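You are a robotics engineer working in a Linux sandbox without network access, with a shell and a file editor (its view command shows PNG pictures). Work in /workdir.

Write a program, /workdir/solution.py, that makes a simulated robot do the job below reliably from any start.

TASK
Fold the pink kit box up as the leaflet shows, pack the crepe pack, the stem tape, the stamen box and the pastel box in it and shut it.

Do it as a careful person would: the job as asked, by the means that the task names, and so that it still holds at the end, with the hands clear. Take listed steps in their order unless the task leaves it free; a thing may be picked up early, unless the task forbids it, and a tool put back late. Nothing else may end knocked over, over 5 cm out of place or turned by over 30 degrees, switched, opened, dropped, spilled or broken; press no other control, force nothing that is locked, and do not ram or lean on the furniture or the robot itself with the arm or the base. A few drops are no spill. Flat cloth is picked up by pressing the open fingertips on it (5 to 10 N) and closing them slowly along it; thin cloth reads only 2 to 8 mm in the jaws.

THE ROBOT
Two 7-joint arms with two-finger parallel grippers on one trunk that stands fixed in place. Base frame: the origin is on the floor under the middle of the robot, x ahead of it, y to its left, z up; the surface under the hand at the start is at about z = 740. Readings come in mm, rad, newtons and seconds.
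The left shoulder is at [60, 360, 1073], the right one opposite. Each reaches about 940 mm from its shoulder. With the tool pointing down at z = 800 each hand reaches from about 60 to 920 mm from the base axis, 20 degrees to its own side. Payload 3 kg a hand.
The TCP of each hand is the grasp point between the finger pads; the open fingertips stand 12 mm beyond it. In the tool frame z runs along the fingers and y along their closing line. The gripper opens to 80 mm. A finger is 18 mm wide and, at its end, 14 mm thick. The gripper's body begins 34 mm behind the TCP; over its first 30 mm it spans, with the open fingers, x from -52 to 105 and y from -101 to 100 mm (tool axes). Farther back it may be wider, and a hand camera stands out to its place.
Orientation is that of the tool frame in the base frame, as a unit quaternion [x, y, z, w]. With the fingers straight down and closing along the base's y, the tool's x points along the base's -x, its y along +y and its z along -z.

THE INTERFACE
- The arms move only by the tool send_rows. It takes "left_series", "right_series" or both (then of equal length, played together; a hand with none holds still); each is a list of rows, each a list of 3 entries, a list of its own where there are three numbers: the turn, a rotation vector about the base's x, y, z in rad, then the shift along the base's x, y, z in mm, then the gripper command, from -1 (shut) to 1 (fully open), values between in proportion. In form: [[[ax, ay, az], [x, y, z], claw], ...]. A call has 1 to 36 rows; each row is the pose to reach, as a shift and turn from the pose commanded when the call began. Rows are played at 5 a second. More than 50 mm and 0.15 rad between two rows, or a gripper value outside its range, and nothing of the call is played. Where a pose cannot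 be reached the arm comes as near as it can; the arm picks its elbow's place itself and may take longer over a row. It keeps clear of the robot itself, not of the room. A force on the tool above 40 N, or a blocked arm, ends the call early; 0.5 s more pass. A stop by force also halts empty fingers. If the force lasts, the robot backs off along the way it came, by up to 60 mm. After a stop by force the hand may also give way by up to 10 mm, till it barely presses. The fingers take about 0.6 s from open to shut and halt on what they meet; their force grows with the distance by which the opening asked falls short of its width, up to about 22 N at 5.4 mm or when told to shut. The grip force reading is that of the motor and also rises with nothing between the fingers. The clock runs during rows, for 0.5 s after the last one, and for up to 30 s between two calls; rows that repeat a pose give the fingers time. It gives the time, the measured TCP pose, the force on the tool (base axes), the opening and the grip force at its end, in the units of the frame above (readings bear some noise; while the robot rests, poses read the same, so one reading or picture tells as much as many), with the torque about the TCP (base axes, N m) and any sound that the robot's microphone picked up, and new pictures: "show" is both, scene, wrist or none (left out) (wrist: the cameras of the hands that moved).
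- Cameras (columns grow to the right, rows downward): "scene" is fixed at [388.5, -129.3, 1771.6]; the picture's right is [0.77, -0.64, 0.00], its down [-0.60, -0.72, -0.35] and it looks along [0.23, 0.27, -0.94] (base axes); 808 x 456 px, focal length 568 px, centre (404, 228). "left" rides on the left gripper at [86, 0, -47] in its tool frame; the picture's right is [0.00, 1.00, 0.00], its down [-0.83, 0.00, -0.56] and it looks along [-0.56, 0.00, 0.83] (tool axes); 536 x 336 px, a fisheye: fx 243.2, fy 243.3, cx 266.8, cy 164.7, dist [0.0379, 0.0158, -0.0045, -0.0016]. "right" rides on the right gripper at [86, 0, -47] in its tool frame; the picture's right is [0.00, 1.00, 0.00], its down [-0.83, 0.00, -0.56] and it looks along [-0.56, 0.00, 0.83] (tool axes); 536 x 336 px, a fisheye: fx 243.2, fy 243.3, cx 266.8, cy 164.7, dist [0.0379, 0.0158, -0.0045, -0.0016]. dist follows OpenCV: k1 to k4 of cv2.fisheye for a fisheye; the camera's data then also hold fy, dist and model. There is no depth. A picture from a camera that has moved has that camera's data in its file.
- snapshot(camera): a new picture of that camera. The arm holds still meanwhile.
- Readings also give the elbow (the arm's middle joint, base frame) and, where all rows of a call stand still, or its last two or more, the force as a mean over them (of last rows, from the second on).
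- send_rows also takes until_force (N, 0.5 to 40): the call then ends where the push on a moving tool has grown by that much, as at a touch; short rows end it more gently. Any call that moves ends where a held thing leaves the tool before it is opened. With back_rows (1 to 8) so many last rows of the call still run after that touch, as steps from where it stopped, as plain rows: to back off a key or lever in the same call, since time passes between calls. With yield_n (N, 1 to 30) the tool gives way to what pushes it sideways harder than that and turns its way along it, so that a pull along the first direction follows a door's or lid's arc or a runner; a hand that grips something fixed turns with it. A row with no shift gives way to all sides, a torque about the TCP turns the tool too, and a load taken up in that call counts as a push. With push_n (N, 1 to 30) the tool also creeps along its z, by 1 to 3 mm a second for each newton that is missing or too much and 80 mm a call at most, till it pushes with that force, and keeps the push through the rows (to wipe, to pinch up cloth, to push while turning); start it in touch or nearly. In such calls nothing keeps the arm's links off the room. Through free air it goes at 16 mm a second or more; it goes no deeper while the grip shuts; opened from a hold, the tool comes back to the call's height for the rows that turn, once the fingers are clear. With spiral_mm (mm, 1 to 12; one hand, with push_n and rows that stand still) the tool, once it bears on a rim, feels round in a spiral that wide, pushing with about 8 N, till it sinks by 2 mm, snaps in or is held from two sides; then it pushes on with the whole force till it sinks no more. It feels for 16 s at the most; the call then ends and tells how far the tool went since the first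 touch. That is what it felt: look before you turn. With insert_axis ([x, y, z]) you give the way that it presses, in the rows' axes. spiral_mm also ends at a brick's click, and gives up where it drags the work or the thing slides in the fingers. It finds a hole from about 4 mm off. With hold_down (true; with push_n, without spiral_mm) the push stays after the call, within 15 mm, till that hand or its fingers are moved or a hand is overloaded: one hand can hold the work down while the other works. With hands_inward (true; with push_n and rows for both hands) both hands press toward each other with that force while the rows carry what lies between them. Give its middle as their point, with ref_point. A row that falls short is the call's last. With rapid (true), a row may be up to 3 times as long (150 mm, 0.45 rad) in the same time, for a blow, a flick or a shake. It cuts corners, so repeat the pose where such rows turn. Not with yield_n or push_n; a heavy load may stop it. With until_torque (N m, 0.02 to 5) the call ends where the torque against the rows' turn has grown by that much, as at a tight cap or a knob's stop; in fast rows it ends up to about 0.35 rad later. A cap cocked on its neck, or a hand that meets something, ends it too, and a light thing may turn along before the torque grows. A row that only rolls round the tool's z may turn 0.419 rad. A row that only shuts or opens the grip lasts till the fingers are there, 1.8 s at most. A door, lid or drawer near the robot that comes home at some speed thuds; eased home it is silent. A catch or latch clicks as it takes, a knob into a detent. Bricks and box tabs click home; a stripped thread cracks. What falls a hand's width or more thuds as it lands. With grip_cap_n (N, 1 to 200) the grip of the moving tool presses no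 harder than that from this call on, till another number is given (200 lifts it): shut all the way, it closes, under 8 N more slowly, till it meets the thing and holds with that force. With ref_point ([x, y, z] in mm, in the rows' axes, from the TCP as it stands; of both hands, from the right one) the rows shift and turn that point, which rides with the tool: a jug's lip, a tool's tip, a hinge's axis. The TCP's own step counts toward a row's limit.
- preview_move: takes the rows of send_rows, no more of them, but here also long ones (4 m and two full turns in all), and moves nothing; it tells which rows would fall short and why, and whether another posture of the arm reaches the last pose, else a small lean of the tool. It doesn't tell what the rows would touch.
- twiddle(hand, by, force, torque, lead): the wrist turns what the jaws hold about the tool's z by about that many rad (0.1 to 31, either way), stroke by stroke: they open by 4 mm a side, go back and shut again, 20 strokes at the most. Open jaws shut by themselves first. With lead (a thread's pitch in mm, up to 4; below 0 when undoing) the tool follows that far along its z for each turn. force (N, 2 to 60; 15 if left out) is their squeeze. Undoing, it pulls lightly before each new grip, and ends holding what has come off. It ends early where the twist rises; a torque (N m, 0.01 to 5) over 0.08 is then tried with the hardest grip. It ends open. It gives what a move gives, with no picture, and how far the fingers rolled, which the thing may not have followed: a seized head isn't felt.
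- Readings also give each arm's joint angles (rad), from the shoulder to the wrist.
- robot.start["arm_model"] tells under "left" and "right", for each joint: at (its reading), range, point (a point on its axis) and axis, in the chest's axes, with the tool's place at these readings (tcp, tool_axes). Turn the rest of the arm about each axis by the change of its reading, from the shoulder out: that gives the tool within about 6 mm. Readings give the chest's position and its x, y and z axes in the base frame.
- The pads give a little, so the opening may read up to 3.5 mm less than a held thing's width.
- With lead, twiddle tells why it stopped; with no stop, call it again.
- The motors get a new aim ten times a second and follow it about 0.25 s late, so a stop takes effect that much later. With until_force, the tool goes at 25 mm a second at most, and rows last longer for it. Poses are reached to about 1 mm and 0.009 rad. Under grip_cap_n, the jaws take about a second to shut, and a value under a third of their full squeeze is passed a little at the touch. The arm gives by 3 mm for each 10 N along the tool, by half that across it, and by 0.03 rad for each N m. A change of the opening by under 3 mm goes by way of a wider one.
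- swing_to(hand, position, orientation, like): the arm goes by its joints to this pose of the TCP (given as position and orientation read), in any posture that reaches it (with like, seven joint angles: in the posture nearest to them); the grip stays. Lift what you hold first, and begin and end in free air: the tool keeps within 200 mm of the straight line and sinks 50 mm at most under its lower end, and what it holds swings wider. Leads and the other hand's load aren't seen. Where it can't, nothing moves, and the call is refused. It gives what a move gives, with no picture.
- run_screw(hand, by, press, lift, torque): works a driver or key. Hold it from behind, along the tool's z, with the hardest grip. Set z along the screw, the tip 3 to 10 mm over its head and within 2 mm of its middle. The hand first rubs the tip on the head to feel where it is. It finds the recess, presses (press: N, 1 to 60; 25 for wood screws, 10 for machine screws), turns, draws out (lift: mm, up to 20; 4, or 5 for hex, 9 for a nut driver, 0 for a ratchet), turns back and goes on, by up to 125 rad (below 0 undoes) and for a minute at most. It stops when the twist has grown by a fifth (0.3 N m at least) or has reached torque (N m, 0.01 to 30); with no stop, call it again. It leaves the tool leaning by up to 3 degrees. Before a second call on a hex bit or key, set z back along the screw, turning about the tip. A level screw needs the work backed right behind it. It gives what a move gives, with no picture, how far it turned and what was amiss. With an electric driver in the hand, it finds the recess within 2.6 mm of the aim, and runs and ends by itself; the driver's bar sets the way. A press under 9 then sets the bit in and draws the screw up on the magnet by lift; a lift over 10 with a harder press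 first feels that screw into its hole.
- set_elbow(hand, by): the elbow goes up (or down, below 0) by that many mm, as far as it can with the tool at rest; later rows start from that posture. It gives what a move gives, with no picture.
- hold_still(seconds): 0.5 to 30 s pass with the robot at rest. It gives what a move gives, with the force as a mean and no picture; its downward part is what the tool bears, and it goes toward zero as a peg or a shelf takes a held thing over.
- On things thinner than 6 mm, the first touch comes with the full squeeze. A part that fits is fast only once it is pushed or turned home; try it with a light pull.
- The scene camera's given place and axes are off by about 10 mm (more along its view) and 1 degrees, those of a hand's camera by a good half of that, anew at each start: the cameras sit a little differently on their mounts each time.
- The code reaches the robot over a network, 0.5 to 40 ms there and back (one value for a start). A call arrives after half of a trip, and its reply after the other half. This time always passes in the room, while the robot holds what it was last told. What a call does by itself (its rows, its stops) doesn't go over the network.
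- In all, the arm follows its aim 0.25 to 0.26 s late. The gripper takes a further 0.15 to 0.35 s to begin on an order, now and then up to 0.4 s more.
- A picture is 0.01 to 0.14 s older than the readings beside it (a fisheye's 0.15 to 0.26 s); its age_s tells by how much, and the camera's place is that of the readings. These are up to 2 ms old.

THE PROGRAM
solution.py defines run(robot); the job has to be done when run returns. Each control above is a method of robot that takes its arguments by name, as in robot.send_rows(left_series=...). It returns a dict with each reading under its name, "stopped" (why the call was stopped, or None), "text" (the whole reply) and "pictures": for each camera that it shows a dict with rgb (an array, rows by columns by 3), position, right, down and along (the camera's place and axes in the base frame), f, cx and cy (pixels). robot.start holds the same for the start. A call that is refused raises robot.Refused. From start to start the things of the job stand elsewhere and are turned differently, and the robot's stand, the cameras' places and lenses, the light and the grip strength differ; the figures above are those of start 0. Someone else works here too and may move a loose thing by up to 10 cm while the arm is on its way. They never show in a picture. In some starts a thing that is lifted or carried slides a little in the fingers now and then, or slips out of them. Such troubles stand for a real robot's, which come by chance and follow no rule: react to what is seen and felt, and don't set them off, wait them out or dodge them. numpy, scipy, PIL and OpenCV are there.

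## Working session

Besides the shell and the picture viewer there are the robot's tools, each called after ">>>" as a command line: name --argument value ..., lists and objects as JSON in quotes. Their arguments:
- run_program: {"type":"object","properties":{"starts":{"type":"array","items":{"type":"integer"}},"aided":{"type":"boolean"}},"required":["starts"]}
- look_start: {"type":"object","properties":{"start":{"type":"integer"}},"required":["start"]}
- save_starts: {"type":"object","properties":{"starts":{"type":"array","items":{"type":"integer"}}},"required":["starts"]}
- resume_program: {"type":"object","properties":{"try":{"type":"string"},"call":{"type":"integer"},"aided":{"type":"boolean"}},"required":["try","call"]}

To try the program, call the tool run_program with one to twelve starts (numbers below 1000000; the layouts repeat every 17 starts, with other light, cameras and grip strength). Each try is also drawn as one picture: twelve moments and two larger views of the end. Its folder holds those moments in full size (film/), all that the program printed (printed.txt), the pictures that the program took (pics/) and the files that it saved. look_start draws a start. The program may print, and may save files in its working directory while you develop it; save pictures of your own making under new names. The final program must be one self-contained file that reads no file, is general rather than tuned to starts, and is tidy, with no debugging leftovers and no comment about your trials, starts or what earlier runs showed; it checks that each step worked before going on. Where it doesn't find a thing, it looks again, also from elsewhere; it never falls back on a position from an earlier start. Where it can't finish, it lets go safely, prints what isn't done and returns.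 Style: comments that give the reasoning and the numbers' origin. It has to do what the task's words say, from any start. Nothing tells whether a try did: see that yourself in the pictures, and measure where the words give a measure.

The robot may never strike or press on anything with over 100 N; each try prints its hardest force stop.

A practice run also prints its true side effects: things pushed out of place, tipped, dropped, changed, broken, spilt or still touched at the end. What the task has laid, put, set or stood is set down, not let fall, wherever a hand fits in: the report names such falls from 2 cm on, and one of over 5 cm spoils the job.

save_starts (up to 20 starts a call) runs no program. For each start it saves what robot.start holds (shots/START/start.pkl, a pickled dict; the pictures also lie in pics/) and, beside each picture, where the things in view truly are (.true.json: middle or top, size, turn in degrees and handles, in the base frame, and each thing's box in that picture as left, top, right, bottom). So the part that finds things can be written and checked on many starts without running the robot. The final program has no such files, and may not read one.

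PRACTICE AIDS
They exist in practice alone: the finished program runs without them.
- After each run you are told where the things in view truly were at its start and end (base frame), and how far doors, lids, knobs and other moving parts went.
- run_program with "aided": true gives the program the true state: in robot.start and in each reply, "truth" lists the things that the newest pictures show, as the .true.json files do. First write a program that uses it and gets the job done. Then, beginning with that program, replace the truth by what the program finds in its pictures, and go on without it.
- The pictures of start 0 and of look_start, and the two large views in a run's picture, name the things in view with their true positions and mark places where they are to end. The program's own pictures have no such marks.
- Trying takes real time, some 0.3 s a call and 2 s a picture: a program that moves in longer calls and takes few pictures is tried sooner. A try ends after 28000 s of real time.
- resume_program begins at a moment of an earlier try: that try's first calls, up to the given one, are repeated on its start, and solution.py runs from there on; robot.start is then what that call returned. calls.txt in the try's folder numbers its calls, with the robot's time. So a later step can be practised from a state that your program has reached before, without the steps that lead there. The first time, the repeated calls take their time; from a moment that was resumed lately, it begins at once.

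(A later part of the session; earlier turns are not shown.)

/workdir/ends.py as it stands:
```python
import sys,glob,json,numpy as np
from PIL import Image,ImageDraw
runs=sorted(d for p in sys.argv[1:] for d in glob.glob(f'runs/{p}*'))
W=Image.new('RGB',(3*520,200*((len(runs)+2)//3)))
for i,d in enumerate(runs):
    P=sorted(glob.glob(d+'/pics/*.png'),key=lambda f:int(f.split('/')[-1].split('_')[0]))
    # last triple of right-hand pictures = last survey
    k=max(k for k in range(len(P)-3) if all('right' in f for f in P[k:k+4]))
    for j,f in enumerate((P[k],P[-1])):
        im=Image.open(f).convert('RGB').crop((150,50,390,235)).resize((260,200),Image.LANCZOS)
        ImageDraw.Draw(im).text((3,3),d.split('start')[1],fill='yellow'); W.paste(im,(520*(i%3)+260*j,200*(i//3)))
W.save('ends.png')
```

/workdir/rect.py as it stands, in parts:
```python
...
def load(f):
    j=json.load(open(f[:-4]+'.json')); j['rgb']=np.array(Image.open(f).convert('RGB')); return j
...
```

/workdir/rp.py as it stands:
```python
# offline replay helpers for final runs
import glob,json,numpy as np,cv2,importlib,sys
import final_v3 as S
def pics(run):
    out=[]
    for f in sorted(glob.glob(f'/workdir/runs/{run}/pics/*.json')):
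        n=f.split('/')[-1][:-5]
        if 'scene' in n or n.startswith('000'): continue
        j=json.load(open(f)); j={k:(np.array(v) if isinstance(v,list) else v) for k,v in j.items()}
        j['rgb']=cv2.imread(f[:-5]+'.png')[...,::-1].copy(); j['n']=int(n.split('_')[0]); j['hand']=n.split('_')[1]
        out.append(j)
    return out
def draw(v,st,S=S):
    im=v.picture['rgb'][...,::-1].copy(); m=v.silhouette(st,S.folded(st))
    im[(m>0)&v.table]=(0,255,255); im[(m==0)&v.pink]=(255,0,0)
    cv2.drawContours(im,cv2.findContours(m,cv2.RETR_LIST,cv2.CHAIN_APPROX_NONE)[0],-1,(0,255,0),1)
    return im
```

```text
truly, parts that move: pink kit box left back ear turns from 90 (shut) to 0 (open) degrees: 0 at the start, -20.8 to 145.8 on the way, 90 at the end; pink kit box back wall turns from 90 (shut) to 0 (open) degrees: -0 at the start, -0.6 to 90.5 on the way, 90.5 at the end; pink kit box left side turns from 90 (shut) to 0 (open) degrees: 0 at the start, -0.1 to 143.6 on the way, 89.8 at the end; pink kit box left lid wing turns from 90 (shut) to 0 (open) degrees: 0 at the start, 0 to 152.2 on the way, 90.8 at the end; pink kit box lid turns from 90 (shut) to 0 (open) degrees: 0 at the start, -0.6 to 91.6 on the way, 91.6 at the end; pink kit box right back ear turns from 90 (shut) to 0 (open) degrees: 0 at the start, -23.4 to 147.2 on the way, 90 at the end; pink kit box right side turns from 90 (shut) to 0 (open) degrees: 0 at the start, 0 to 144.5 on the way, 89.8 at the end; pink kit box right lid wing turns from 90 (shut) to 0 (open) degrees: 0 at the start, 0 to 97.7 on the way, 87.9 at the end
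Looking again: the pastel box is not between the fingers.
The box is folded, packed and shut.

start 207: the program ran to its end; ended at 1298 s after 643 calls; force stops 0; side effects: none; picture: runs/065_start207/film.png
truly, at the start (base frame, mm): pink kit box middle [687.0, 182.0, 741.0], turned 6.0 degrees; crepe pack middle [700.0, -131.0, 748.0], turned -78.0 degrees; pink kit box inside top [687.0, 183.0, 743.0], turned 6.0 degrees; stem tape middle [498.0, -167.0, 748.0], turned 178.0 degrees; stamen box middle [809.0, -77.0, 748.0], turned -85.0 degrees; pastel box middle [575.0, -84.0, 748.0], turned -96.0 degrees; pink kit box left back ear middle [559.0, 275.0, 741.0], turned to 0.0 degrees (shut 90.0, open 0.0); pink kit box left side middle [571.0, 169.0, 741.0], turned to 0.0 degrees (shut 90.0, open 0.0); pink kit box left lid wing middle [558.0, 381.0, 741.0], turned to 0.0 degrees (shut 90.0, open 0.0); pink kit box back wall middle [676.0, 288.0, 741.0], turned to -0.0 degrees (shut 90.0, open 0.0); pink kit box left front ear middle [583.0, 62.0, 741.0], turned to -0.0 degrees (shut 90.0, open 0.0); pink kit box lid middle [665.0, 390.0, 741.0], turned to 0.0 degrees (shut 90.0, open 0.0); pink kit box front wall middle [699.0, 75.0, 741.0], turned to -0.0 degrees (shut 90.0, open 0.0); pink kit box wall top middle [702.0, 46.0, 741.0], turned to -0.0 degrees (shut 90.0, open 0.0); pink kit box lid flap middle [654.0, 486.0, 741.0], turned to 0.0 degrees (shut 90.0, open 0.0); pink kit box right back ear middle [792.0, 300.0, 741.0], turned to 0.0 degrees (shut 90.0, open 0.0)
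truly, at the end (base frame, mm): pink kit box wall top middle [488.0, 88.0, 792.0], turned to 93.8 degrees (shut 90.0, open 0.0); pink kit box front wall middle [489.0, 85.0, 767.0], turned to 89.5 degrees (shut 90.0, open 0.0); pink kit box inner wall middle [488.0, 92.0, 767.0], turned to 85.4 degrees (shut 90.0, open 0.0); pink kit box back wall middle [457.0, 245.0, 767.0], turned to 90.4 degrees (shut 90.0, open 0.0); pink kit box left side middle [383.0, 147.0, 767.0], turned to 89.6 degrees (shut 90.0, open 0.0); pink kit box left lid wing middle [388.0, 150.0, 770.0], turned to 91.2 degrees (shut 90.0, open 0.0); pink kit box lid middle [472.0, 169.0, 789.0], turned to 91.9 degrees (shut 90.0, open 0.0)
truly, parts that move: pink kit box left back ear turns from 90 (shut) to 0 (open) degrees: 0 at the start, -20.3 to 147.4 on the way, 90 at the end; pink kit box left side turns from 90 (shut) to 0 (open) degrees: 0 at the start, -0.1 to 143.4 on the way, 89.6 at the end; pink kit box left lid wing turns from 90 (shut) to 0 (open) degrees: 0 at the start, 0 to 152.8 on the way, 91.2 at the end; pink kit box back wall turns from 90 (shut) to 0 (open) degrees: -0 at the start, -0.3 to 90.5 on the way, 90.4 at the end; pink kit box left front ear turns from 90 (shut) to 0 (open) degrees: -0 at the start, -20.3 to 146.9 on the way, 89.6 at the end; pink kit box lid turns from 90 (shut) to 0 (open) degrees: 0 at the start, -0.6 to 91.9 on the way, 91.9 at the end; pink kit box front wall turns from 90 (shut) to 0 (open) degrees: -0 at the start, -0 to 90.6 on the way, 89.5 at the end; pink kit box wall top turns from 90 (shut) to 0 (open) degrees: -0 at the start, -0 to 150.5 on the way, 93.8 at the end
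Looking again: the pastel box is not between the fingers.
The box is folded, packed and shut.

start 208: the program ran to its end; ended at 1186 s after 583 calls; force stops 0; side effects: none; picture: runs/065_start208/film.png
truly, at the start (base frame, mm): pink kit box middle [597.0, 272.0, 742.0], turned 55.0 degrees; crepe pack middle [772.0, -125.0, 748.0], turned 99.0 degrees; pink kit box inside top [595.0, 273.0, 743.0], turned 55.0 degrees; stem tape middle [620.0, -99.0, 748.0], turned 132.0 degrees; stamen box middle [503.0, -174.0, 748.0], turned -55.0 degrees; pastel box middle [557.0, 10.0, 748.0], turned 133.0 degrees; pink kit box front wall middle [684.0, 210.0, 742.0], turned to -0.0 degrees (shut 90.0, open 0.0); pink kit box right side middle [665.0, 368.0, 742.0], turned to -0.0 degrees (shut 90.0, open 0.0); pink kit box back wall middle [509.0, 334.0, 742.0], turned to -0.0 degrees (shut 90.0, open 0.0); pink kit box wall top middle [708.0, 193.0, 742.0], turned to 0.0 degrees (shut 90.0, open 0.0); pink kit box left side middle [529.0, 176.0, 742.0], turned to -0.0 degrees (shut 90.0, open 0.0); pink kit box right front ear middle [752.0, 305.0, 742.0], turned to 0.0 degrees (shut 90.0, open 0.0); pink kit box inner wall middle [731.0, 177.0, 742.0], turned to 0.0 degrees (shut 90.0, open 0.0); pink kit box right back ear middle [577.0, 429.0, 742.0], turned to 0.0 degrees (shut 90.0, open 0.0); pink kit box left front ear middle [617.0, 114.0, 742.0], turned to 0.0 degrees (shut 90.0, open 0.0); pink kit box left back ear middle [442.0, 238.0, 742.0], turned to 0.0 degrees (shut 90.0, open 0.0)
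truly, at the end (base frame, mm): pink kit box wall top middle [489.0, 88.0, 792.0], turned to 95.0 degrees (shut 90.0, open 0.0); pink kit box front wall middle [490.0, 85.0, 767.0], turned to 89.5 degrees (shut 90.0, open 0.0); pink kit box inner wall middle [489.0, 92.0, 767.0], turned to 84.2 degrees (shut 90.0, open 0.0); pink kit box back wall middle [458.0, 245.0, 767.0], turned to 90.5 degrees (shut 90.0, open 0.0); pink kit box left side middle [384.0, 148.0, 767.0], turned to 89.8 degrees (shut 90.0, open 0.0); pink kit box left lid wing middle [389.0, 151.0, 770.0], turned to 93.0 degrees (shut 90.0, open 0.0); pink kit box lid middle [473.0, 170.0, 789.0], turned to 91.9 degrees (shut 90.0, open 0.0)
truly, parts that move: pink kit box front wall turns from 90 (shut) to 0 (open) degrees: -0 at the start, -0 to 90.6 on the way, 89.5 at the end; pink kit box right side turns from 90 (shut) to 0 (open) degrees: -0 at the start, -0 to 143.2 on the way, 89.8 at the end; pink kit box back wall turns from 90 (shut) to 0 (open) degrees: -0 at the start, -2.2 to 90.5 on the way, 90.5 at the end; pink kit box wall top turns from 90 (shut) to 0 (open) degrees: 0 at the start, 0 to 151.3 on the way, 95 at the end; pink kit box left side turns from 90 (shut) to 0 (open) degrees: -0 at the start, -0.1 to 143.8 on the way, 89.8 at the end; pink kit box right front ear turns from 90 (shut) to 0 (open) degrees: 0 at the start, -19.7 to 146.9 on the way, 89.6 at the end; pink kit box inner wall turns from 90 (shut) to 0 (open) degrees: 0 at the start, 0 to 110.2 on the way, 84.2 at the end; pink kit box right back ear turns from 90 (shut) to 0 (open) degrees: 0 at the start, -19.7 to 146.9 on the way, 90 at the end
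The box is folded, packed and shut.

start 209: the program ran to its end; ended at 1186 s after 585 calls; force stops 1, the hardest at 40 N; side effects: none; picture: runs/065_start209/film.png
truly, at the start (base frame, mm): pink kit box middle [624.0, 191.0, 741.0], turned 9.0 degrees; crepe pack middle [627.0, -161.0, 748.0], turned -179.0 degrees; pink kit box inside top [624.0, 193.0, 743.0], turned 9.0 degrees; stem tape middle [781.0, -49.0, 748.0], turned 124.0 degrees; stamen box middle [673.0, -61.0, 748.0], turned 94.0 degrees; pastel box middle [518.0, -107.0, 748.0], turned -112.0 degrees; pink kit box left back ear middle [492.0, 277.0, 741.0], turned to 0.0 degrees (shut 90.0, open 0.0); pink kit box back wall middle [607.0, 297.0, 741.0], turned to -0.0 degrees (shut 90.0, open 0.0); pink kit box left side middle [509.0, 172.0, 741.0], turned to 0.0 degrees (shut 90.0, open 0.0); pink kit box left lid wing middle [484.0, 383.0, 741.0], turned to 0.0 degrees (shut 90.0, open 0.0); pink kit box lid middle [590.0, 397.0, 741.0], turned to 0.0 degrees (shut 90.0, open 0.0); pink kit box right back ear middle [722.0, 315.0, 741.0], turned to 0.0 degrees (shut 90.0, open 0.0); pink kit box left front ear middle [527.0, 66.0, 741.0], turned to -0.0 degrees (shut 90.0, open 0.0); pink kit box right side middle [740.0, 210.0, 741.0], turned to 0.0 degrees (shut 90.0, open 0.0); pink kit box front wall middle [642.0, 85.0, 741.0], turned to -0.0 degrees (shut 90.0, open 0.0); pink kit box inner wall middle [652.0, 29.0, 741.0], turned to -0.0 degrees (shut 90.0, open 0.0)
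truly, at the end (base frame, mm): pink kit box inside top [471.0, 168.0, 743.0], turned 10.0 degrees; pink kit box wall top middle [484.0, 89.0, 792.0], turned to 93.4 degrees (shut 90.0, open 0.0); pink kit box front wall middle [485.0, 86.0, 767.0], turned to 89.5 degrees (shut 90.0, open 0.0); pink kit box inner wall middle [484.0, 93.0, 767.0], turned to 85.8 degrees (shut 90.0, open 0.0); pink kit box lid flap middle [483.0, 96.0, 765.0], turned to 88.3 degrees (shut 90.0, open 0.0); pink kit box back wall middle [457.0, 247.0, 767.0], turned to 90.4 degrees (shut 90.0, open 0.0); pink kit box left side middle [381.0, 151.0, 767.0], turned to 89.6 degrees (shut 90.0, open 0.0); pink kit box left lid wing middle [385.0, 154.0, 770.0], turned to 91.5 degrees (shut 90.0, open 0.0); pink kit box lid middle [470.0, 171.0, 789.0], turned to 92.0 degrees (shut 90.0, open 0.0)
truly, parts that move: pink kit box left back ear turns from 90 (shut) to 0 (open) degrees: 0 at the start, -22 to 146.8 on the way, 89.9 at the end; pink kit box back wall turns from 90 (shut) to 0 (open) degrees: -0 at the start, -4.2 to 90.5 on the way, 90.4 at the end; pink kit box left side turns from 90 (shut) to 0 (open) degrees: 0 at the start, -0.1 to 144 on the way, 89.6 at the end; pink kit box left lid wing turns from 90 (shut) to 0 (open) degrees: 0 at the start, 0 to 153.3 on the way, 91.5 at the end; pink kit box lid turns from 90 (shut) to 0 (open) degrees: 0 at the start, -0.3 to 92 on the way, 92 at the end; pink kit box right back ear turns from 90 (shut) to 0 (open) degrees: 0 at the start, -24 to 146.9 on the way, 86.8 at the end; pink kit box left front ear turns from 90 (shut) to 0 (open) degrees: -0 at the start, -22 to 147.6 on the way, 89.6 at the end; pink kit box right side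 turns from 90 (shut) to 0 (open) degrees: 0 at the start, 0 to 144.8 on the way, 89.6 at the end
Looking again: an arm has met something.
The box is folded, packed and shut.

start 210: the program ran to its end; ended at 1369 s after 688 calls; force stops 1, the hardest at 40 N; side effects: none; picture: runs/065_start210/film.png
truly, at the start (base frame, mm): pink kit box middle [660.0, 286.0, 741.0], turned 8.0 degrees; crepe pack middle [773.0, 14.0, 748.0], turned -178.0 degrees; pink kit box inside top [660.0, 287.0, 743.0], turned 8.0 degrees; stem tape middle [570.0, -10.0, 748.0], turned 61.0 degrees; stamen box middle [502.0, 103.0, 748.0], turned -13.0 degrees; pastel box middle [677.0, -151.0, 748.0], turned 74.0 degrees; pink kit box left back ear middle [529.0, 375.0, 741.0], turned to 0.0 degrees (shut 90.0, open 0.0); pink kit box left side middle [544.0, 269.0, 741.0], turned to 0.0 degrees (shut 90.0, open 0.0); pink kit box left lid wing middle [524.0, 481.0, 741.0], turned to 0.0 degrees (shut 90.0, open 0.0); pink kit box back wall middle [645.0, 392.0, 741.0], turned to -0.0 degrees (shut 90.0, open 0.0); pink kit box left front ear middle [559.0, 163.0, 741.0], turned to -0.0 degrees (shut 90.0, open 0.0); pink kit box lid middle [630.0, 493.0, 741.0], turned to 0.0 degrees (shut 90.0, open 0.0); pink kit box front wall middle [675.0, 180.0, 741.0], turned to -0.0 degrees (shut 90.0, open 0.0); pink kit box inner wall middle [683.0, 123.0, 741.0], turned to -0.0 degrees (shut 90.0, open 0.0); pink kit box wall top middle [679.0, 151.0, 741.0], turned to -0.0 degrees (shut 90.0, open 0.0); pink kit box right back ear middle [761.0, 408.0, 741.0], turned to 0.0 degrees (shut 90.0, open 0.0)
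truly, at the end (base frame, mm): pink kit box middle [472.0, 165.0, 742.0], turned 10.0 degrees; pink kit box inside top [472.0, 166.0, 743.0], turned 10.0 degrees; pink kit box wall top middle [486.0, 87.0, 792.0], turned to 94.9 degrees (shut 90.0, open 0.0); pink kit box front wall middle [487.0, 84.0, 767.0], turned to 89.5 degrees (shut 90.0, open 0.0); pink kit box inner wall middle [486.0, 91.0, 767.0], turned to 84.2 degrees (shut 90.0, open 0.0); pink kit box back wall middle [458.0, 245.0, 767.0], turned to 90.5 degrees (shut 90.0, open 0.0); pink kit box left side middle [382.0, 148.0, 767.0], turned to 89.8 degrees (shut 90.0, open 0.0); pink kit box lid middle [471.0, 169.0, 789.0], turned to 92.0 degrees (shut 90.0, open 0.0)
truly, parts that move: pink kit box left back ear turns from 90 (shut) to 0 (open) degrees: 0 at the start, -21.1 to 146.9 on the way, 90 at the end; pink kit box left side turns from 90 (shut) to 0 (open) degrees: 0 at the start, -0.1 to 143.7 on the way, 89.8 at the end; pink kit box left lid wing turns from 90 (shut) to 0 (open) degrees: 0 at the start, 0 to 155.7 on the way, 93 at the end; pink kit box back wall turns from 90 (shut) to 0 (open) degrees: -0 at the start, -0.5 to 90.5 on the way, 90.5 at the end; pink kit box left front ear turns from 90 (shut) to 0 (open) degrees: -0 at the start, -21.1 to 148 on the way, 89.6 at the end; pink kit box lid turns from 90 (shut) to 0 (open) degrees: 0 at the start, -0.4 to 92 on the way, 92 at the end; pink kit box front wall turns from 90 (shut) to 0 (open) degrees: -0 at the start, -0.1 to 90.6 on the way, 89.5 at the end; pink kit box inner wall turns from 90 (shut) to 0 (open) degrees: -0 at the start, -0 to 109.3 on the way, 84.2 at the end
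The box is folded, packed and shut.

start 211: the program ran to its end; ended at 1311 s after 648 calls; force stops 0; side effects: none; picture: runs/065_start211/film.png
truly, at the start (base frame, mm): pink kit box middle [538.0, 250.0, 741.0], turned -26.0 degrees; crepe pack middle [643.0, -19.0, 748.0], turned 135.0 degrees; pink kit box inside top [539.0, 252.0, 743.0], turned -26.0 degrees; stem tape middle [724.0, 88.0, 748.0], turned -109.0 degrees; stamen box middle [667.0, -120.0, 748.0], turned 9.0 degrees; pastel box middle [518.0, -100.0, 748.0], turned 89.0 degrees; pink kit box back wall middle [585.0, 346.0, 741.0], turned to -0.0 degrees (shut 90.0, open 0.0); pink kit box left back ear middle [480.0, 398.0, 741.0], turned to 0.0 degrees (shut 90.0, open 0.0); pink kit box lid middle [630.0, 438.0, 741.0], turned to 0.0 degrees (shut 90.0, open 0.0); pink kit box left side middle [433.0, 302.0, 741.0], turned to 0.0 degrees (shut 90.0, open 0.0); pink kit box right back ear middle [690.0, 294.0, 741.0], turned to 0.0 degrees (shut 90.0, open 0.0); pink kit box left lid wing middle [536.0, 488.0, 741.0], turned to 0.0 degrees (shut 90.0, open 0.0); pink kit box right side middle [643.0, 198.0, 741.0], turned to 0.0 degrees (shut 90.0, open 0.0); pink kit box right lid wing middle [727.0, 393.0, 741.0], turned to 0.0 degrees (shut 90.0, open 0.0); pink kit box front wall middle [490.0, 154.0, 741.0], turned to -0.0 degrees (shut 90.0, open 0.0); pink kit box left front ear middle [385.0, 205.0, 741.0], turned to -0.0 degrees (shut 90.0, open 0.0)
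truly, at the end (base frame, mm): pink kit box middle [470.0, 164.0, 742.0], turned 10.0 degrees; pink kit box inside top [470.0, 166.0, 743.0], turned 10.0 degrees; pink kit box wall top middle [484.0, 87.0, 792.0], turned to 95.0 degrees (shut 90.0, open 0.0); pink kit box front wall middle [484.0, 83.0, 767.0], turned to 89.5 degrees (shut 90.0, open 0.0); pink kit box inner wall middle [483.0, 90.0, 767.0], turned to 84.2 degrees (shut 90.0, open 0.0); pink kit box back wall middle [456.0, 244.0, 767.0], turned to 90.5 degrees (shut 90.0, open 0.0); pink kit box left side middle [380.0, 148.0, 767.0], turned to 89.8 degrees (shut 90.0, open 0.0); pink kit box left lid wing middle [384.0, 151.0, 769.0], turned to 91.1 degrees (shut 90.0, open 0.0); pink kit box lid middle [469.0, 169.0, 789.0], turned to 92.0 degrees (shut 90.0, open 0.0); pink kit box right side middle [560.0, 180.0, 767.0], turned to 89.8 degrees (shut 90.0, open 0.0)
truly, parts that move: pink kit box back wall turns from 90 (shut) to 0 (open) degrees: -0 at the start, -2.8 to 90.5 on the way, 90.5 at the end; pink kit box left back ear turns from 90 (shut) to 0 (open) degrees: 0 at the start, -19.8 to 147.7 on the way, 90 at the end; pink kit box lid turns from 90 (shut) to 0 (open) degrees: 0 at the start, -0.4 to 92 on the way, 92 at the end; pink kit box left side turns from 90 (shut) to 0 (open) degrees: 0 at the start, -0.1 to 143.2 on the way, 89.8 at the end; pink kit box right back ear turns from 90 (shut) to 0 (open) degrees: 0 at the start, -23.3 to 147.7 on the way, 90 at the end; pink kit box left lid wing turns from 90 (shut) to 0 (open) degrees: 0 at the start, 0 to 152.6 on the way, 91.1 at the end; pink kit box right side turns from 90 (shut) to 0 (open) degrees: 0 at the start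, 0 to 144.5 on the way, 89.8 at the end; pink kit box right lid wing turns from 90 (shut) to 0 (open) degrees: 0 at the start, 0 to 102.5 on the way, 88 at the end
The box is folded, packed and shut.
```

```bash
cd /workdir && python ends.py 065 && cmp solution.py final_v4.py && echo same; python - <<'E'
from rp import *
# the close look before each empty grasp, and the next close look
rows=[]
for r in ('203','205','206','207'):
    P=pics('065_start'+r)
    idx=[i for i,p in enumerate(P) if p['hand']=='right' and p['position'][2]<920 and i>3 and all(q['hand']=='right' and q['position'][2]>1035 for q in P[i-3:i])]
    print(r,[(P[i]['n'],P[i]['position'][:2].round().tolist()) for i in idx])
    ims=[cv2.resize(P[i]['rgb'][...,::-1],(268,168),interpolation=cv2.INTER_AREA) for i in idx][-6:]
    ims+= [ims[0]*0]*(6-len(ims)); rows.append(np.hstack(ims))
cv2.imwrite('m.png',np.vstack(rows))
E
```

```text
same
203 [(564, [649.0, -289.0]), (586, [694.0, -345.0]), (611, [626.0, -258.0]), (636, [733.0, -295.0])]
205 [(58, [684.0, 51.0]), (520, [490.0, -98.0]), (544, [788.0, -142.0]), (569, [813.0, 36.0]), (594, [504.0, -91.0]), (619, [621.0, -156.0])]
206 [(511, [829.0, -198.0]), (536, [651.0, -54.0]), (561, [715.0, -143.0]), (584, [705.0, -214.0])]
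207 [(537, [558.0, -127.0]), (562, [882.0, -69.0]), (587, [502.0, -163.0]), (612, [562.0, -184.0]), (634, [580.0, -89.0])]
```

View /workdir/ends.png

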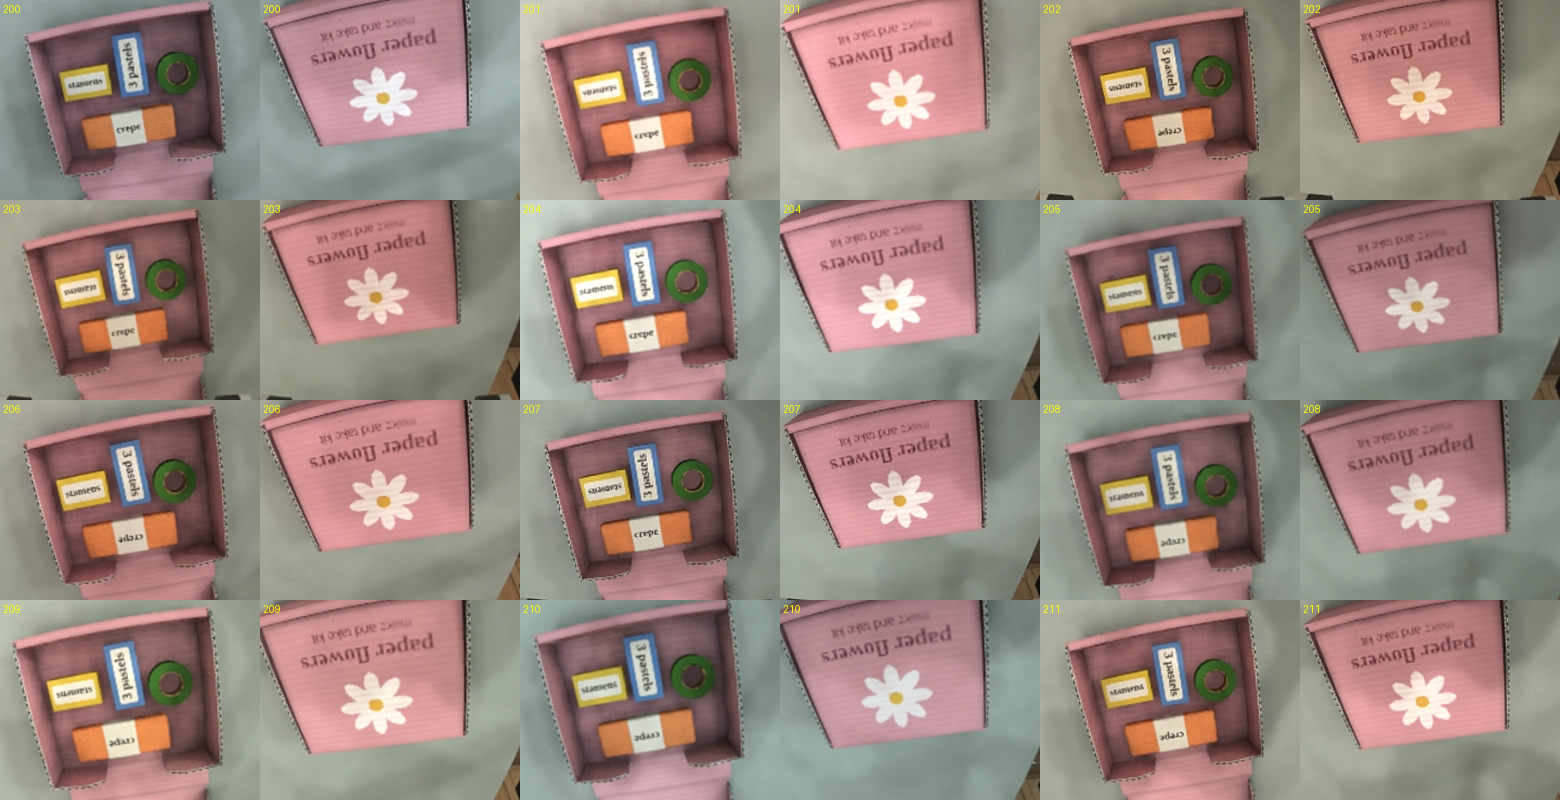

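View /workdir/m.png

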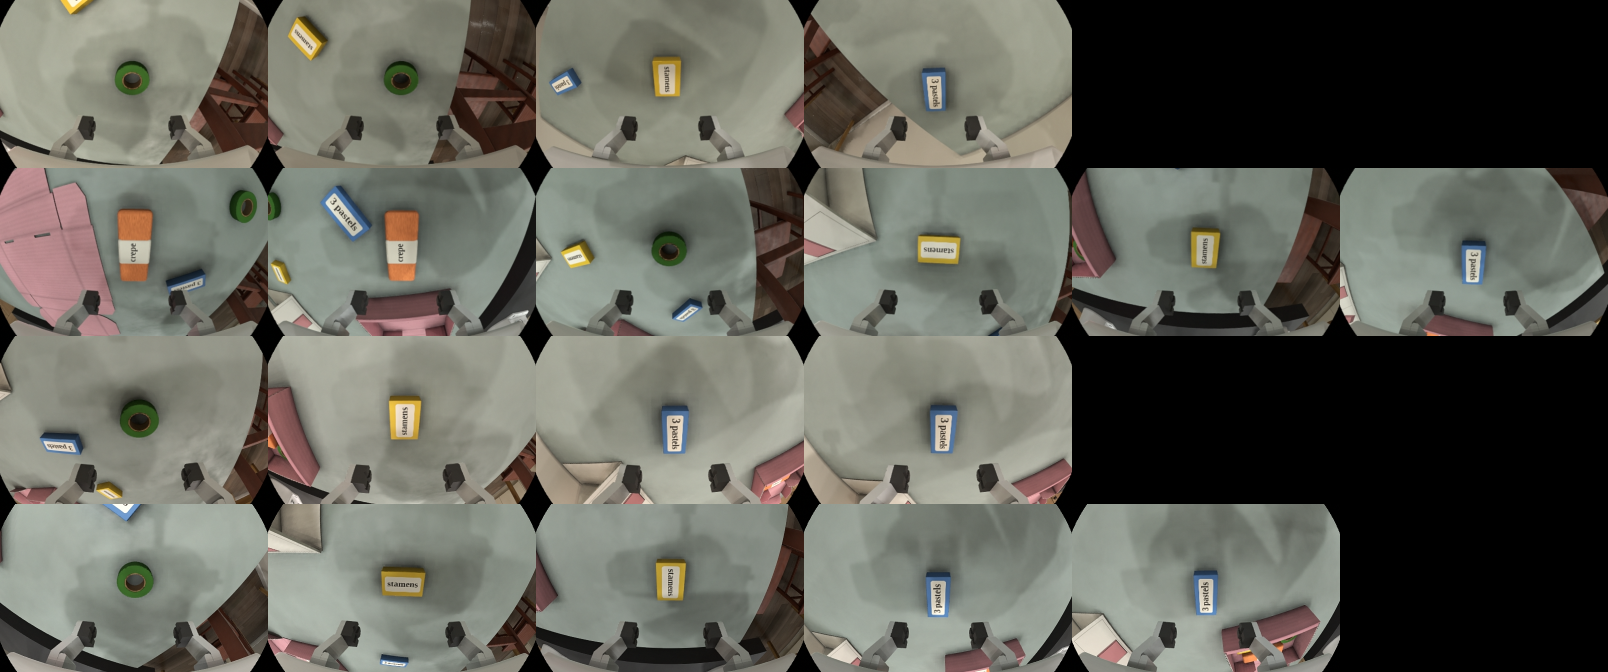

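>>> run_program --starts '[212,213,214,215,216]'

```text
start 212: the program ran to its end; ended at 1337 s after 669 calls; force stops 1, the hardest at 40 N; side effects: none; picture: runs/066_start212/film.png
truly, at the start (base frame, mm): pink kit box middle [544.0, 175.0, 741.0], turned -27.0 degrees; crepe pack middle [517.0, -103.0, 748.0], turned -61.0 degrees; pink kit box inside top [545.0, 177.0, 743.0], turned -27.0 degrees; stem tape middle [838.0, -74.0, 748.0], turned -56.0 degrees; stamen box middle [632.0, -122.0, 748.0], turned -158.0 degrees; pastel box middle [729.0, -62.0, 748.0], turned 132.0 degrees; pink kit box back wall middle [592.0, 271.0, 741.0], turned to -0.0 degrees (shut 90.0, open 0.0); pink kit box left back ear middle [488.0, 323.0, 741.0], turned to 0.0 degrees (shut 90.0, open 0.0); pink kit box lid middle [638.0, 362.0, 741.0], turned to 0.0 degrees (shut 90.0, open 0.0); pink kit box left side middle [439.0, 228.0, 741.0], turned to 0.0 degrees (shut 90.0, open 0.0); pink kit box left lid wing middle [544.0, 413.0, 741.0], turned to 0.0 degrees (shut 90.0, open 0.0); pink kit box right back ear middle [696.0, 218.0, 741.0], turned to 0.0 degrees (shut 90.0, open 0.0); pink kit box right lid wing middle [735.0, 317.0, 741.0], turned to 0.0 degrees (shut 90.0, open 0.0); pink kit box right side middle [649.0, 122.0, 741.0], turned to 0.0 degrees (shut 90.0, open 0.0); pink kit box lid flap middle [682.0, 449.0, 741.0], turned to 0.0 degrees (shut 90.0, open 0.0); pink kit box front wall middle [496.0, 80.0, 741.0], turned to -0.0 degrees (shut 90.0, open 0.0)
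truly, at the end (base frame, mm): pink kit box middle [473.0, 166.0, 741.0], turned 11.0 degrees; pink kit box inside top [472.0, 167.0, 743.0], turned 11.0 degrees; pink kit box wall top middle [487.0, 88.0, 792.0], turned to 94.1 degrees (shut 90.0, open 0.0); pink kit box front wall middle [488.0, 85.0, 767.0], turned to 89.5 degrees (shut 90.0, open 0.0); pink kit box inner wall middle [486.0, 92.0, 767.0], turned to 85.1 degrees (shut 90.0, open 0.0); pink kit box lid flap middle [486.0, 95.0, 765.0], turned to 88.3 degrees (shut 90.0, open 0.0); pink kit box back wall middle [458.0, 246.0, 767.0], turned to 90.5 degrees (shut 90.0, open 0.0); pink kit box left side middle [383.0, 149.0, 767.0], turned to 89.7 degrees (shut 90.0, open 0.0); pink kit box left lid wing middle [388.0, 152.0, 769.0], turned to 91.9 degrees (shut 90.0, open 0.0); pink kit box lid middle [472.0, 170.0, 789.0], turned to 92.0 degrees (shut 90.0, open 0.0)
truly, parts that move: pink kit box back wall turns from 90 (shut) to 0 (open) degrees: -0 at the start, -2.1 to 90.5 on the way, 90.5 at the end; pink kit box left back ear turns from 90 (shut) to 0 (open) degrees: 0 at the start, -19.9 to 147.1 on the way, 90 at the end; pink kit box lid turns from 90 (shut) to 0 (open) degrees: 0 at the start, -0.5 to 92 on the way, 92 at the end; pink kit box left side turns from 90 (shut) to 0 (open) degrees: 0 at the start, -0.1 to 143.2 on the way, 89.7 at the end; pink kit box left lid wing turns from 90 (shut) to 0 (open) degrees: 0 at the start, 0 to 153.9 on the way, 91.9 at the end; pink kit box right back ear turns from 90 (shut) to 0 (open) degrees: 0 at the start, -25.1 to 146.5 on the way, 90 at the end; pink kit box right lid wing turns from 90 (shut) to 0 (open) degrees: 0 at the start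, 0 to 100.2 on the way, 87.9 at the end; pink kit box right side turns from 90 (shut) to 0 (open) degrees: 0 at the start, 0 to 145.2 on the way, 89.7 at the end
Looking again: an arm has met something.
Looking again: the stem tape is not between the fingers.
The box is folded, packed and shut.

start 213: the program ran to its end; ended at 1242 s after 617 calls; force stops 1, the hardest at 40 N; side effects: none; picture: runs/066_start213/film.png
truly, at the start (base frame, mm): pink kit box middle [468.0, 125.0, 741.0], turned -23.0 degrees; crepe pack middle [519.0, -144.0, 748.0], turned -132.0 degrees; pink kit box inside top [469.0, 126.0, 743.0], turned -23.0 degrees; stem tape middle [649.0, -61.0, 748.0], turned -41.0 degrees; stamen box middle [482.0, -302.0, 748.0], turned 75.0 degrees; pastel box middle [561.0, -292.0, 748.0], turned 125.0 degrees; pink kit box right back ear middle [618.0, 176.0, 741.0], turned to 0.0 degrees (shut 90.0, open 0.0); pink kit box right side middle [576.0, 78.0, 741.0], turned to 0.0 degrees (shut 90.0, open 0.0); pink kit box right lid wing middle [651.0, 277.0, 741.0], turned to 0.0 degrees (shut 90.0, open 0.0); box leaflet middle [884.0, 92.0, 873.0], turned -90.0 degrees; pink kit box back wall middle [511.0, 223.0, 741.0], turned to -0.0 degrees (shut 90.0, open 0.0); pink kit box lid middle [551.0, 317.0, 741.0], turned to 0.0 degrees (shut 90.0, open 0.0); pink kit box right front ear middle [533.0, -20.0, 741.0], turned to -0.0 degrees (shut 90.0, open 0.0); pink kit box front wall middle [426.0, 26.0, 741.0], turned to -0.0 degrees (shut 90.0, open 0.0); pink kit box lid flap middle [590.0, 406.0, 741.0], turned to 0.0 degrees (shut 90.0, open 0.0); pink kit box left back ear middle [403.0, 269.0, 741.0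], turned to 0.0 degrees (shut 90.0, open 0.0)
truly, at the end (base frame, mm): pink kit box middle [475.0, 171.0, 741.0], turned 11.0 degrees; pink kit box wall top middle [489.0, 94.0, 793.0], turned to 84.9 degrees (shut 90.0, open 0.0); pink kit box front wall middle [490.0, 91.0, 767.0], turned to 89.5 degrees (shut 90.0, open 0.0); pink kit box inner wall middle [489.0, 98.0, 768.0], turned to 94.3 degrees (shut 90.0, open 0.0); pink kit box back wall middle [460.0, 251.0, 767.0], turned to 90.5 degrees (shut 90.0, open 0.0); pink kit box left side middle [385.0, 154.0, 767.0], turned to 89.5 degrees (shut 90.0, open 0.0); pink kit box left lid wing middle [390.0, 157.0, 769.0], turned to 91.6 degrees (shut 90.0, open 0.0); pink kit box lid middle [474.0, 176.0, 789.0], turned to 92.0 degrees (shut 90.0, open 0.0)
truly, parts that move: pink kit box right back ear turns from 90 (shut) to 0 (open) degrees: 0 at the start, -24.9 to 145.8 on the way, 90 at the end; pink kit box right side turns from 90 (shut) to 0 (open) degrees: 0 at the start, 0 to 145.1 on the way, 89.1 at the end; pink kit box right lid wing turns from 90 (shut) to 0 (open) degrees: 0 at the start, 0 to 99.7 on the way, 87.9 at the end; pink kit box back wall turns from 90 (shut) to 0 (open) degrees: -0 at the start, -4.4 to 90.5 on the way, 90.5 at the end; pink kit box lid turns from 90 (shut) to 0 (open) degrees: 0 at the start, -0.6 to 92 on the way, 92 at the end; pink kit box right front ear turns from 90 (shut) to 0 (open) degrees: -0 at the start, -25 to 147.9 on the way, 89.6 at the end; pink kit box front wall turns from 90 (shut) to 0 (open) degrees: -0 at the start, -0.1 to 90.5 on the way, 89.5 at the end; pink kit box lid flap turns from 90 (shut) to 0 (open) degrees: 0 at the start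, 0 to 136.5 on the way, 88.3 at the end
Looking again: an arm has met something.
The box is folded, packed and shut.

start 214: the program ran to its end; ended at 1200 s after 597 calls; force stops 0; side effects: none; picture: runs/066_start214/film.png
truly, at the start (base frame, mm): pink kit box middle [544.0, 242.0, 741.0], turned 15.0 degrees; crepe pack middle [454.0, -173.0, 748.0], turned 82.0 degrees; pink kit box inside top [543.0, 244.0, 743.0], turned 15.0 degrees; stem tape middle [639.0, -7.0, 748.0], turned 92.0 degrees; stamen box middle [697.0, -186.0, 748.0], turned -143.0 degrees; pastel box middle [818.0, -116.0, 748.0], turned 144.0 degrees; pink kit box left back ear middle [403.0, 316.0, 741.0], turned to 0.0 degrees (shut 90.0, open 0.0); pink kit box back wall middle [516.0, 346.0, 741.0], turned to -0.0 degrees (shut 90.0, open 0.0); pink kit box left side middle [430.0, 212.0, 741.0], turned to 0.0 degrees (shut 90.0, open 0.0); pink kit box left lid wing middle [386.0, 420.0, 741.0], turned to 0.0 degrees (shut 90.0, open 0.0); pink kit box lid middle [490.0, 444.0, 741.0], turned to 0.0 degrees (shut 90.0, open 0.0); pink kit box left front ear middle [458.0, 108.0, 741.0], turned to -0.0 degrees (shut 90.0, open 0.0); pink kit box front wall middle [571.0, 138.0, 741.0], turned to -0.0 degrees (shut 90.0, open 0.0); pink kit box right back ear middle [630.0, 375.0, 741.0], turned to 0.0 degrees (shut 90.0, open 0.0); pink kit box right side middle [657.0, 272.0, 741.0], turned to 0.0 degrees (shut 90.0, open 0.0); pink kit box wall top middle [578.0, 110.0, 741.0], turned to -0.0 degrees (shut 90.0, open 0.0)
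truly, at the end (base frame, mm): pink kit box wall top middle [486.0, 87.0, 792.0], turned to 95.0 degrees (shut 90.0, open 0.0); pink kit box front wall middle [487.0, 83.0, 767.0], turned to 89.5 degrees (shut 90.0, open 0.0); pink kit box inner wall middle [485.0, 90.0, 767.0], turned to 84.2 degrees (shut 90.0, open 0.0); pink kit box back wall middle [458.0, 244.0, 767.0], turned to 90.5 degrees (shut 90.0, open 0.0); pink kit box left side middle [382.0, 148.0, 767.0], turned to 89.8 degrees (shut 90.0, open 0.0); pink kit box lid middle [471.0, 168.0, 789.0], turned to 92.0 degrees (shut 90.0, open 0.0)
truly, parts that move: pink kit box left back ear turns from 90 (shut) to 0 (open) degrees: 0 at the start, -22.1 to 147.3 on the way, 90 at the end; pink kit box back wall turns from 90 (shut) to 0 (open) degrees: -0 at the start, -0.4 to 90.5 on the way, 90.5 at the end; pink kit box left side turns from 90 (shut) to 0 (open) degrees: 0 at the start, -0.1 to 144.1 on the way, 89.8 at the end; pink kit box left lid wing turns from 90 (shut) to 0 (open) degrees: 0 at the start, 0 to 155.2 on the way, 92.7 at the end; pink kit box lid turns from 90 (shut) to 0 (open) degrees: 0 at the start, -0.6 to 92 on the way, 92 at the end; pink kit box left front ear turns from 90 (shut) to 0 (open) degrees: -0 at the start, -22.1 to 147.5 on the way, 89.6 at the end; pink kit box front wall turns from 90 (shut) to 0 (open) degrees: -0 at the start, -0 to 90.5 on the way, 89.5 at the end; pink kit box right back ear turns from 90 (shut) to 0 (open) degrees: 0 at the start, -21 to 146.2 on the way, 90 at the end
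The box is folded, packed and shut.

start 215: the program ran to its end; ended at 1208 s after 599 calls; force stops 0; side effects: none; picture: runs/066_start215/film.png
truly, at the start (base frame, mm): pink kit box middle [562.0, 185.0, 741.0], turned 70.0 degrees; crepe pack middle [660.0, -62.0, 748.0], turned -17.0 degrees; pink kit box inside top [560.0, 185.0, 743.0], turned 70.0 degrees; stem tape middle [834.0, -37.0, 748.0], turned -63.0 degrees; stamen box middle [780.0, -143.0, 748.0], turned 155.0 degrees; pastel box middle [584.0, -219.0, 748.0], turned -167.0 degrees; pink kit box back wall middle [461.0, 222.0, 741.0], turned to -0.0 degrees (shut 90.0, open 0.0); pink kit box right back ear middle [503.0, 332.0, 741.0], turned to 0.0 degrees (shut 90.0, open 0.0); pink kit box lid middle [366.0, 258.0, 741.0], turned to 0.0 degrees (shut 90.0, open 0.0); pink kit box right lid wing middle [400.0, 359.0, 741.0], turned to 0.0 degrees (shut 90.0, open 0.0); pink kit box right side middle [603.0, 295.0, 741.0], turned to 0.0 degrees (shut 90.0, open 0.0); pink kit box left back ear middle [421.0, 113.0, 741.0], turned to 0.0 degrees (shut 90.0, open 0.0); pink kit box left lid wing middle [325.0, 159.0, 741.0], turned to 0.0 degrees (shut 90.0, open 0.0); pink kit box left side middle [521.0, 75.0, 741.0], turned to 0.0 degrees (shut 90.0, open 0.0); pink kit box left front ear middle [621.0, 38.0, 741.0], turned to -0.0 degrees (shut 90.0, open 0.0); pink kit box lid flap middle [274.0, 292.0, 741.0], turned to -0.0 degrees (shut 90.0, open 0.0)
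truly, at the end (base frame, mm): pink kit box middle [474.0, 166.0, 742.0], turned 11.0 degrees; pink kit box inside top [473.0, 168.0, 743.0], turned 11.0 degrees; pink kit box wall top middle [488.0, 89.0, 792.0], turned to 95.0 degrees (shut 90.0, open 0.0); pink kit box front wall middle [489.0, 86.0, 767.0], turned to 89.5 degrees (shut 90.0, open 0.0); pink kit box inner wall middle [488.0, 93.0, 767.0], turned to 84.2 degrees (shut 90.0, open 0.0); pink kit box back wall middle [458.0, 246.0, 767.0], turned to 90.4 degrees (shut 90.0, open 0.0); pink kit box left side middle [384.0, 149.0, 767.0], turned to 89.8 degrees (shut 90.0, open 0.0); pink kit box lid middle [473.0, 171.0, 789.0], turned to 92.0 degrees (shut 90.0, open 0.0)
truly, parts that move: pink kit box back wall turns from 90 (shut) to 0 (open) degrees: -0 at the start, -0.1 to 90.5 on the way, 90.4 at the end; pink kit box right back ear turns from 90 (shut) to 0 (open) degrees: 0 at the start, -21.2 to 147.9 on the way, 87.3 at the end; pink kit box lid turns from 90 (shut) to 0 (open) degrees: 0 at the start, -0.6 to 92 on the way, 92 at the end; pink kit box right lid wing turns from 90 (shut) to 0 (open) degrees: 0 at the start, 0 to 101.9 on the way, 88 at the end; pink kit box right side turns from 90 (shut) to 0 (open) degrees: 0 at the start, 0 to 143.7 on the way, 89.8 at the end; pink kit box left back ear turns from 90 (shut) to 0 (open) degrees: 0 at the start, -23.3 to 147.5 on the way, 90 at the end; pink kit box left lid wing turns from 90 (shut) to 0 (open) degrees: 0 at the start, 0 to 153.5 on the way, 91.7 at the end; pink kit box left side turns from 90 (shut) to 0 (open) degrees: 0 at the start, -0.1 to 144.5 on the way, 89.8 at the end
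Looking again: the pastel box has slipped out.
The box is folded, packed and shut.

start 216: the program ran to its end; ended at 1335 s after 661 calls; force stops 0; side effects: none; picture: runs/066_start216/film.png
truly, at the start (base frame, mm): pink kit box middle [561.0, 248.0, 741.0], turned -22.0 degrees; crepe pack middle [508.0, -46.0, 748.0], turned 114.0 degrees; pink kit box inside top [562.0, 249.0, 743.0], turned -22.0 degrees; stem tape middle [532.0, -204.0, 748.0], turned -115.0 degrees; stamen box middle [643.0, -151.0, 748.0], turned 165.0 degrees; pastel box middle [616.0, -34.0, 748.0], turned -134.0 degrees; pink kit box back wall middle [601.0, 347.0, 741.0], turned to -0.0 degrees (shut 90.0, open 0.0); pink kit box left back ear middle [492.0, 390.0, 741.0], turned to 0.0 degrees (shut 90.0, open 0.0); pink kit box lid middle [639.0, 442.0, 741.0], turned to 0.0 degrees (shut 90.0, open 0.0); pink kit box right back ear middle [710.0, 303.0, 741.0], turned to 0.0 degrees (shut 90.0, open 0.0); pink kit box left side middle [452.0, 291.0, 741.0], turned to 0.0 degrees (shut 90.0, open 0.0); pink kit box left lid wing middle [541.0, 484.0, 741.0], turned to 0.0 degrees (shut 90.0, open 0.0); pink kit box right side middle [670.0, 204.0, 741.0], turned to 0.0 degrees (shut 90.0, open 0.0); pink kit box right lid wing middle [739.0, 405.0, 741.0], turned to 0.0 degrees (shut 90.0, open 0.0); pink kit box front wall middle [521.0, 148.0, 741.0], turned to -0.0 degrees (shut 90.0, open 0.0); pink kit box left front ear middle [413.0, 191.0, 741.0], turned to -0.0 degrees (shut 90.0, open 0.0)
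truly, at the end (base frame, mm): pink kit box middle [471.0, 163.0, 742.0], turned 11.0 degrees; pink kit box inside top [471.0, 165.0, 743.0], turned 11.0 degrees; pink kit box wall top middle [486.0, 86.0, 792.0], turned to 95.0 degrees (shut 90.0, open 0.0); pink kit box front wall middle [487.0, 83.0, 767.0], turned to 89.5 degrees (shut 90.0, open 0.0); pink kit box inner wall middle [485.0, 90.0, 767.0], turned to 84.1 degrees (shut 90.0, open 0.0); pink kit box back wall middle [456.0, 243.0, 767.0], turned to 90.5 degrees (shut 90.0, open 0.0); pink kit box left side middle [381.0, 146.0, 767.0], turned to 89.8 degrees (shut 90.0, open 0.0); pink kit box left lid wing middle [386.0, 149.0, 770.0], turned to 91.8 degrees (shut 90.0, open 0.0); pink kit box lid middle [470.0, 167.0, 790.0], turned to 91.7 degrees (shut 90.0, open 0.0)
truly, parts that move: pink kit box back wall turns from 90 (shut) to 0 (open) degrees: -0 at the start, -0.8 to 90.5 on the way, 90.5 at the end; pink kit box left back ear turns from 90 (shut) to 0 (open) degrees: 0 at the start, -24 to 146.3 on the way, 90 at the end; pink kit box lid turns from 90 (shut) to 0 (open) degrees: 0 at the start, -0.5 to 91.7 on the way, 91.7 at the end; pink kit box right back ear turns from 90 (shut) to 0 (open) degrees: 0 at the start, -22.9 to 146.1 on the way, 90 at the end; pink kit box left side turns from 90 (shut) to 0 (open) degrees: 0 at the start, -0.1 to 144.8 on the way, 89.8 at the end; pink kit box left lid wing turns from 90 (shut) to 0 (open) degrees: 0 at the start, 0 to 153.8 on the way, 91.8 at the end; pink kit box right side turns from 90 (shut) to 0 (open) degrees: 0 at the start, 0 to 144.4 on the way, 89.8 at the end; pink kit box right lid wing turns from 90 (shut) to 0 (open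) degrees: 0 at the start, 0 to 99.8 on the way, 87.9 at the end
Looking again: the stem tape has slipped out.
The box is folded, packed and shut.
```

```bash
cd /workdir && python ends.py 066 && cmp solution.py final_v4.py && echo same; grep -nE "open\(|imwrite|\.save\(|pickle|truth|debug" solution.py; awk '{ if (length($0)>m) m=length($0) } END {print m}' solution.py
```

```text
same
118
```

View /workdir/ends.png

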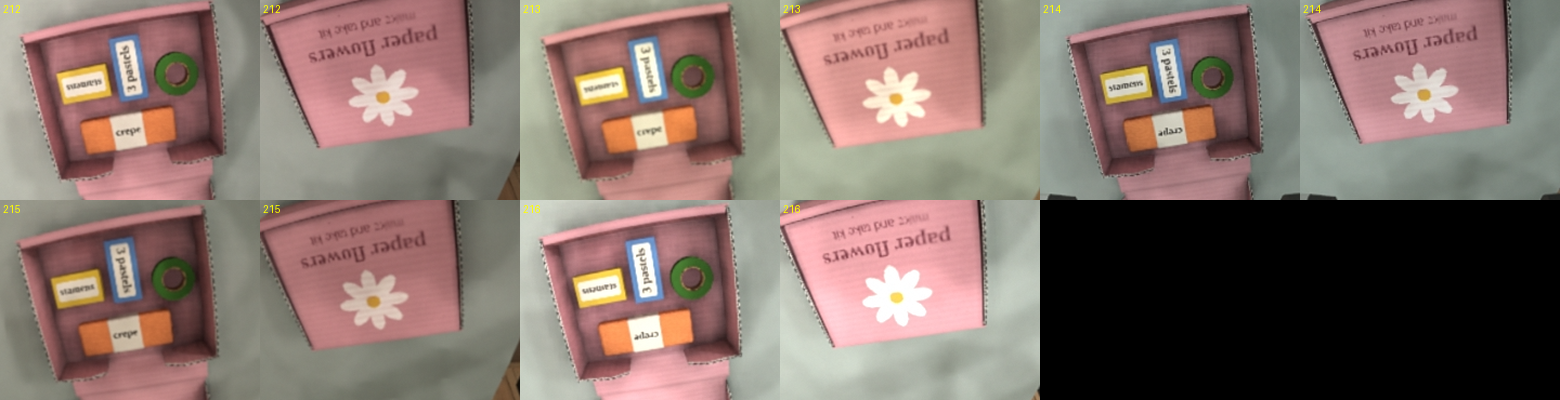

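```bash
cd /workdir; python - <<'E'
import glob,json
for d in sorted(glob.glob('runs/06[56]_*')):
    P=[(int(f.split('/')[-1].split('_')[0]),json.load(open(f))['position']) for f in sorted(glob.glob(d+'/pics/*left.json'))]
    print(d[-3:],[(a[0],b[0]-a[0]) for a,b in zip(P,P[1:]) if 560<a[1][0]<625 and 860<a[1][2]<890 and 215<a[1][1]<290],end='; ')
E
```

```text
200 [(371, 40)]; 201 [(334, 38)]; 202 [(380, 29), (413, 39)]; 203 [(382, 40)]; 204 [(320, 39)]; 205 [(333, 45)]; 206 [(320, 48)]; 207 [(356, 37)]; 208 [(344, 37)]; 209 [(345, 38)]; 210 [(395, 46)]; 211 [(408, 40)]; 212 [(383, 39)]; 213 [(356, 39)]; 214 [(331, 39)]; 215 [(307, 40)]; 216 [(394, 43)]; 
```

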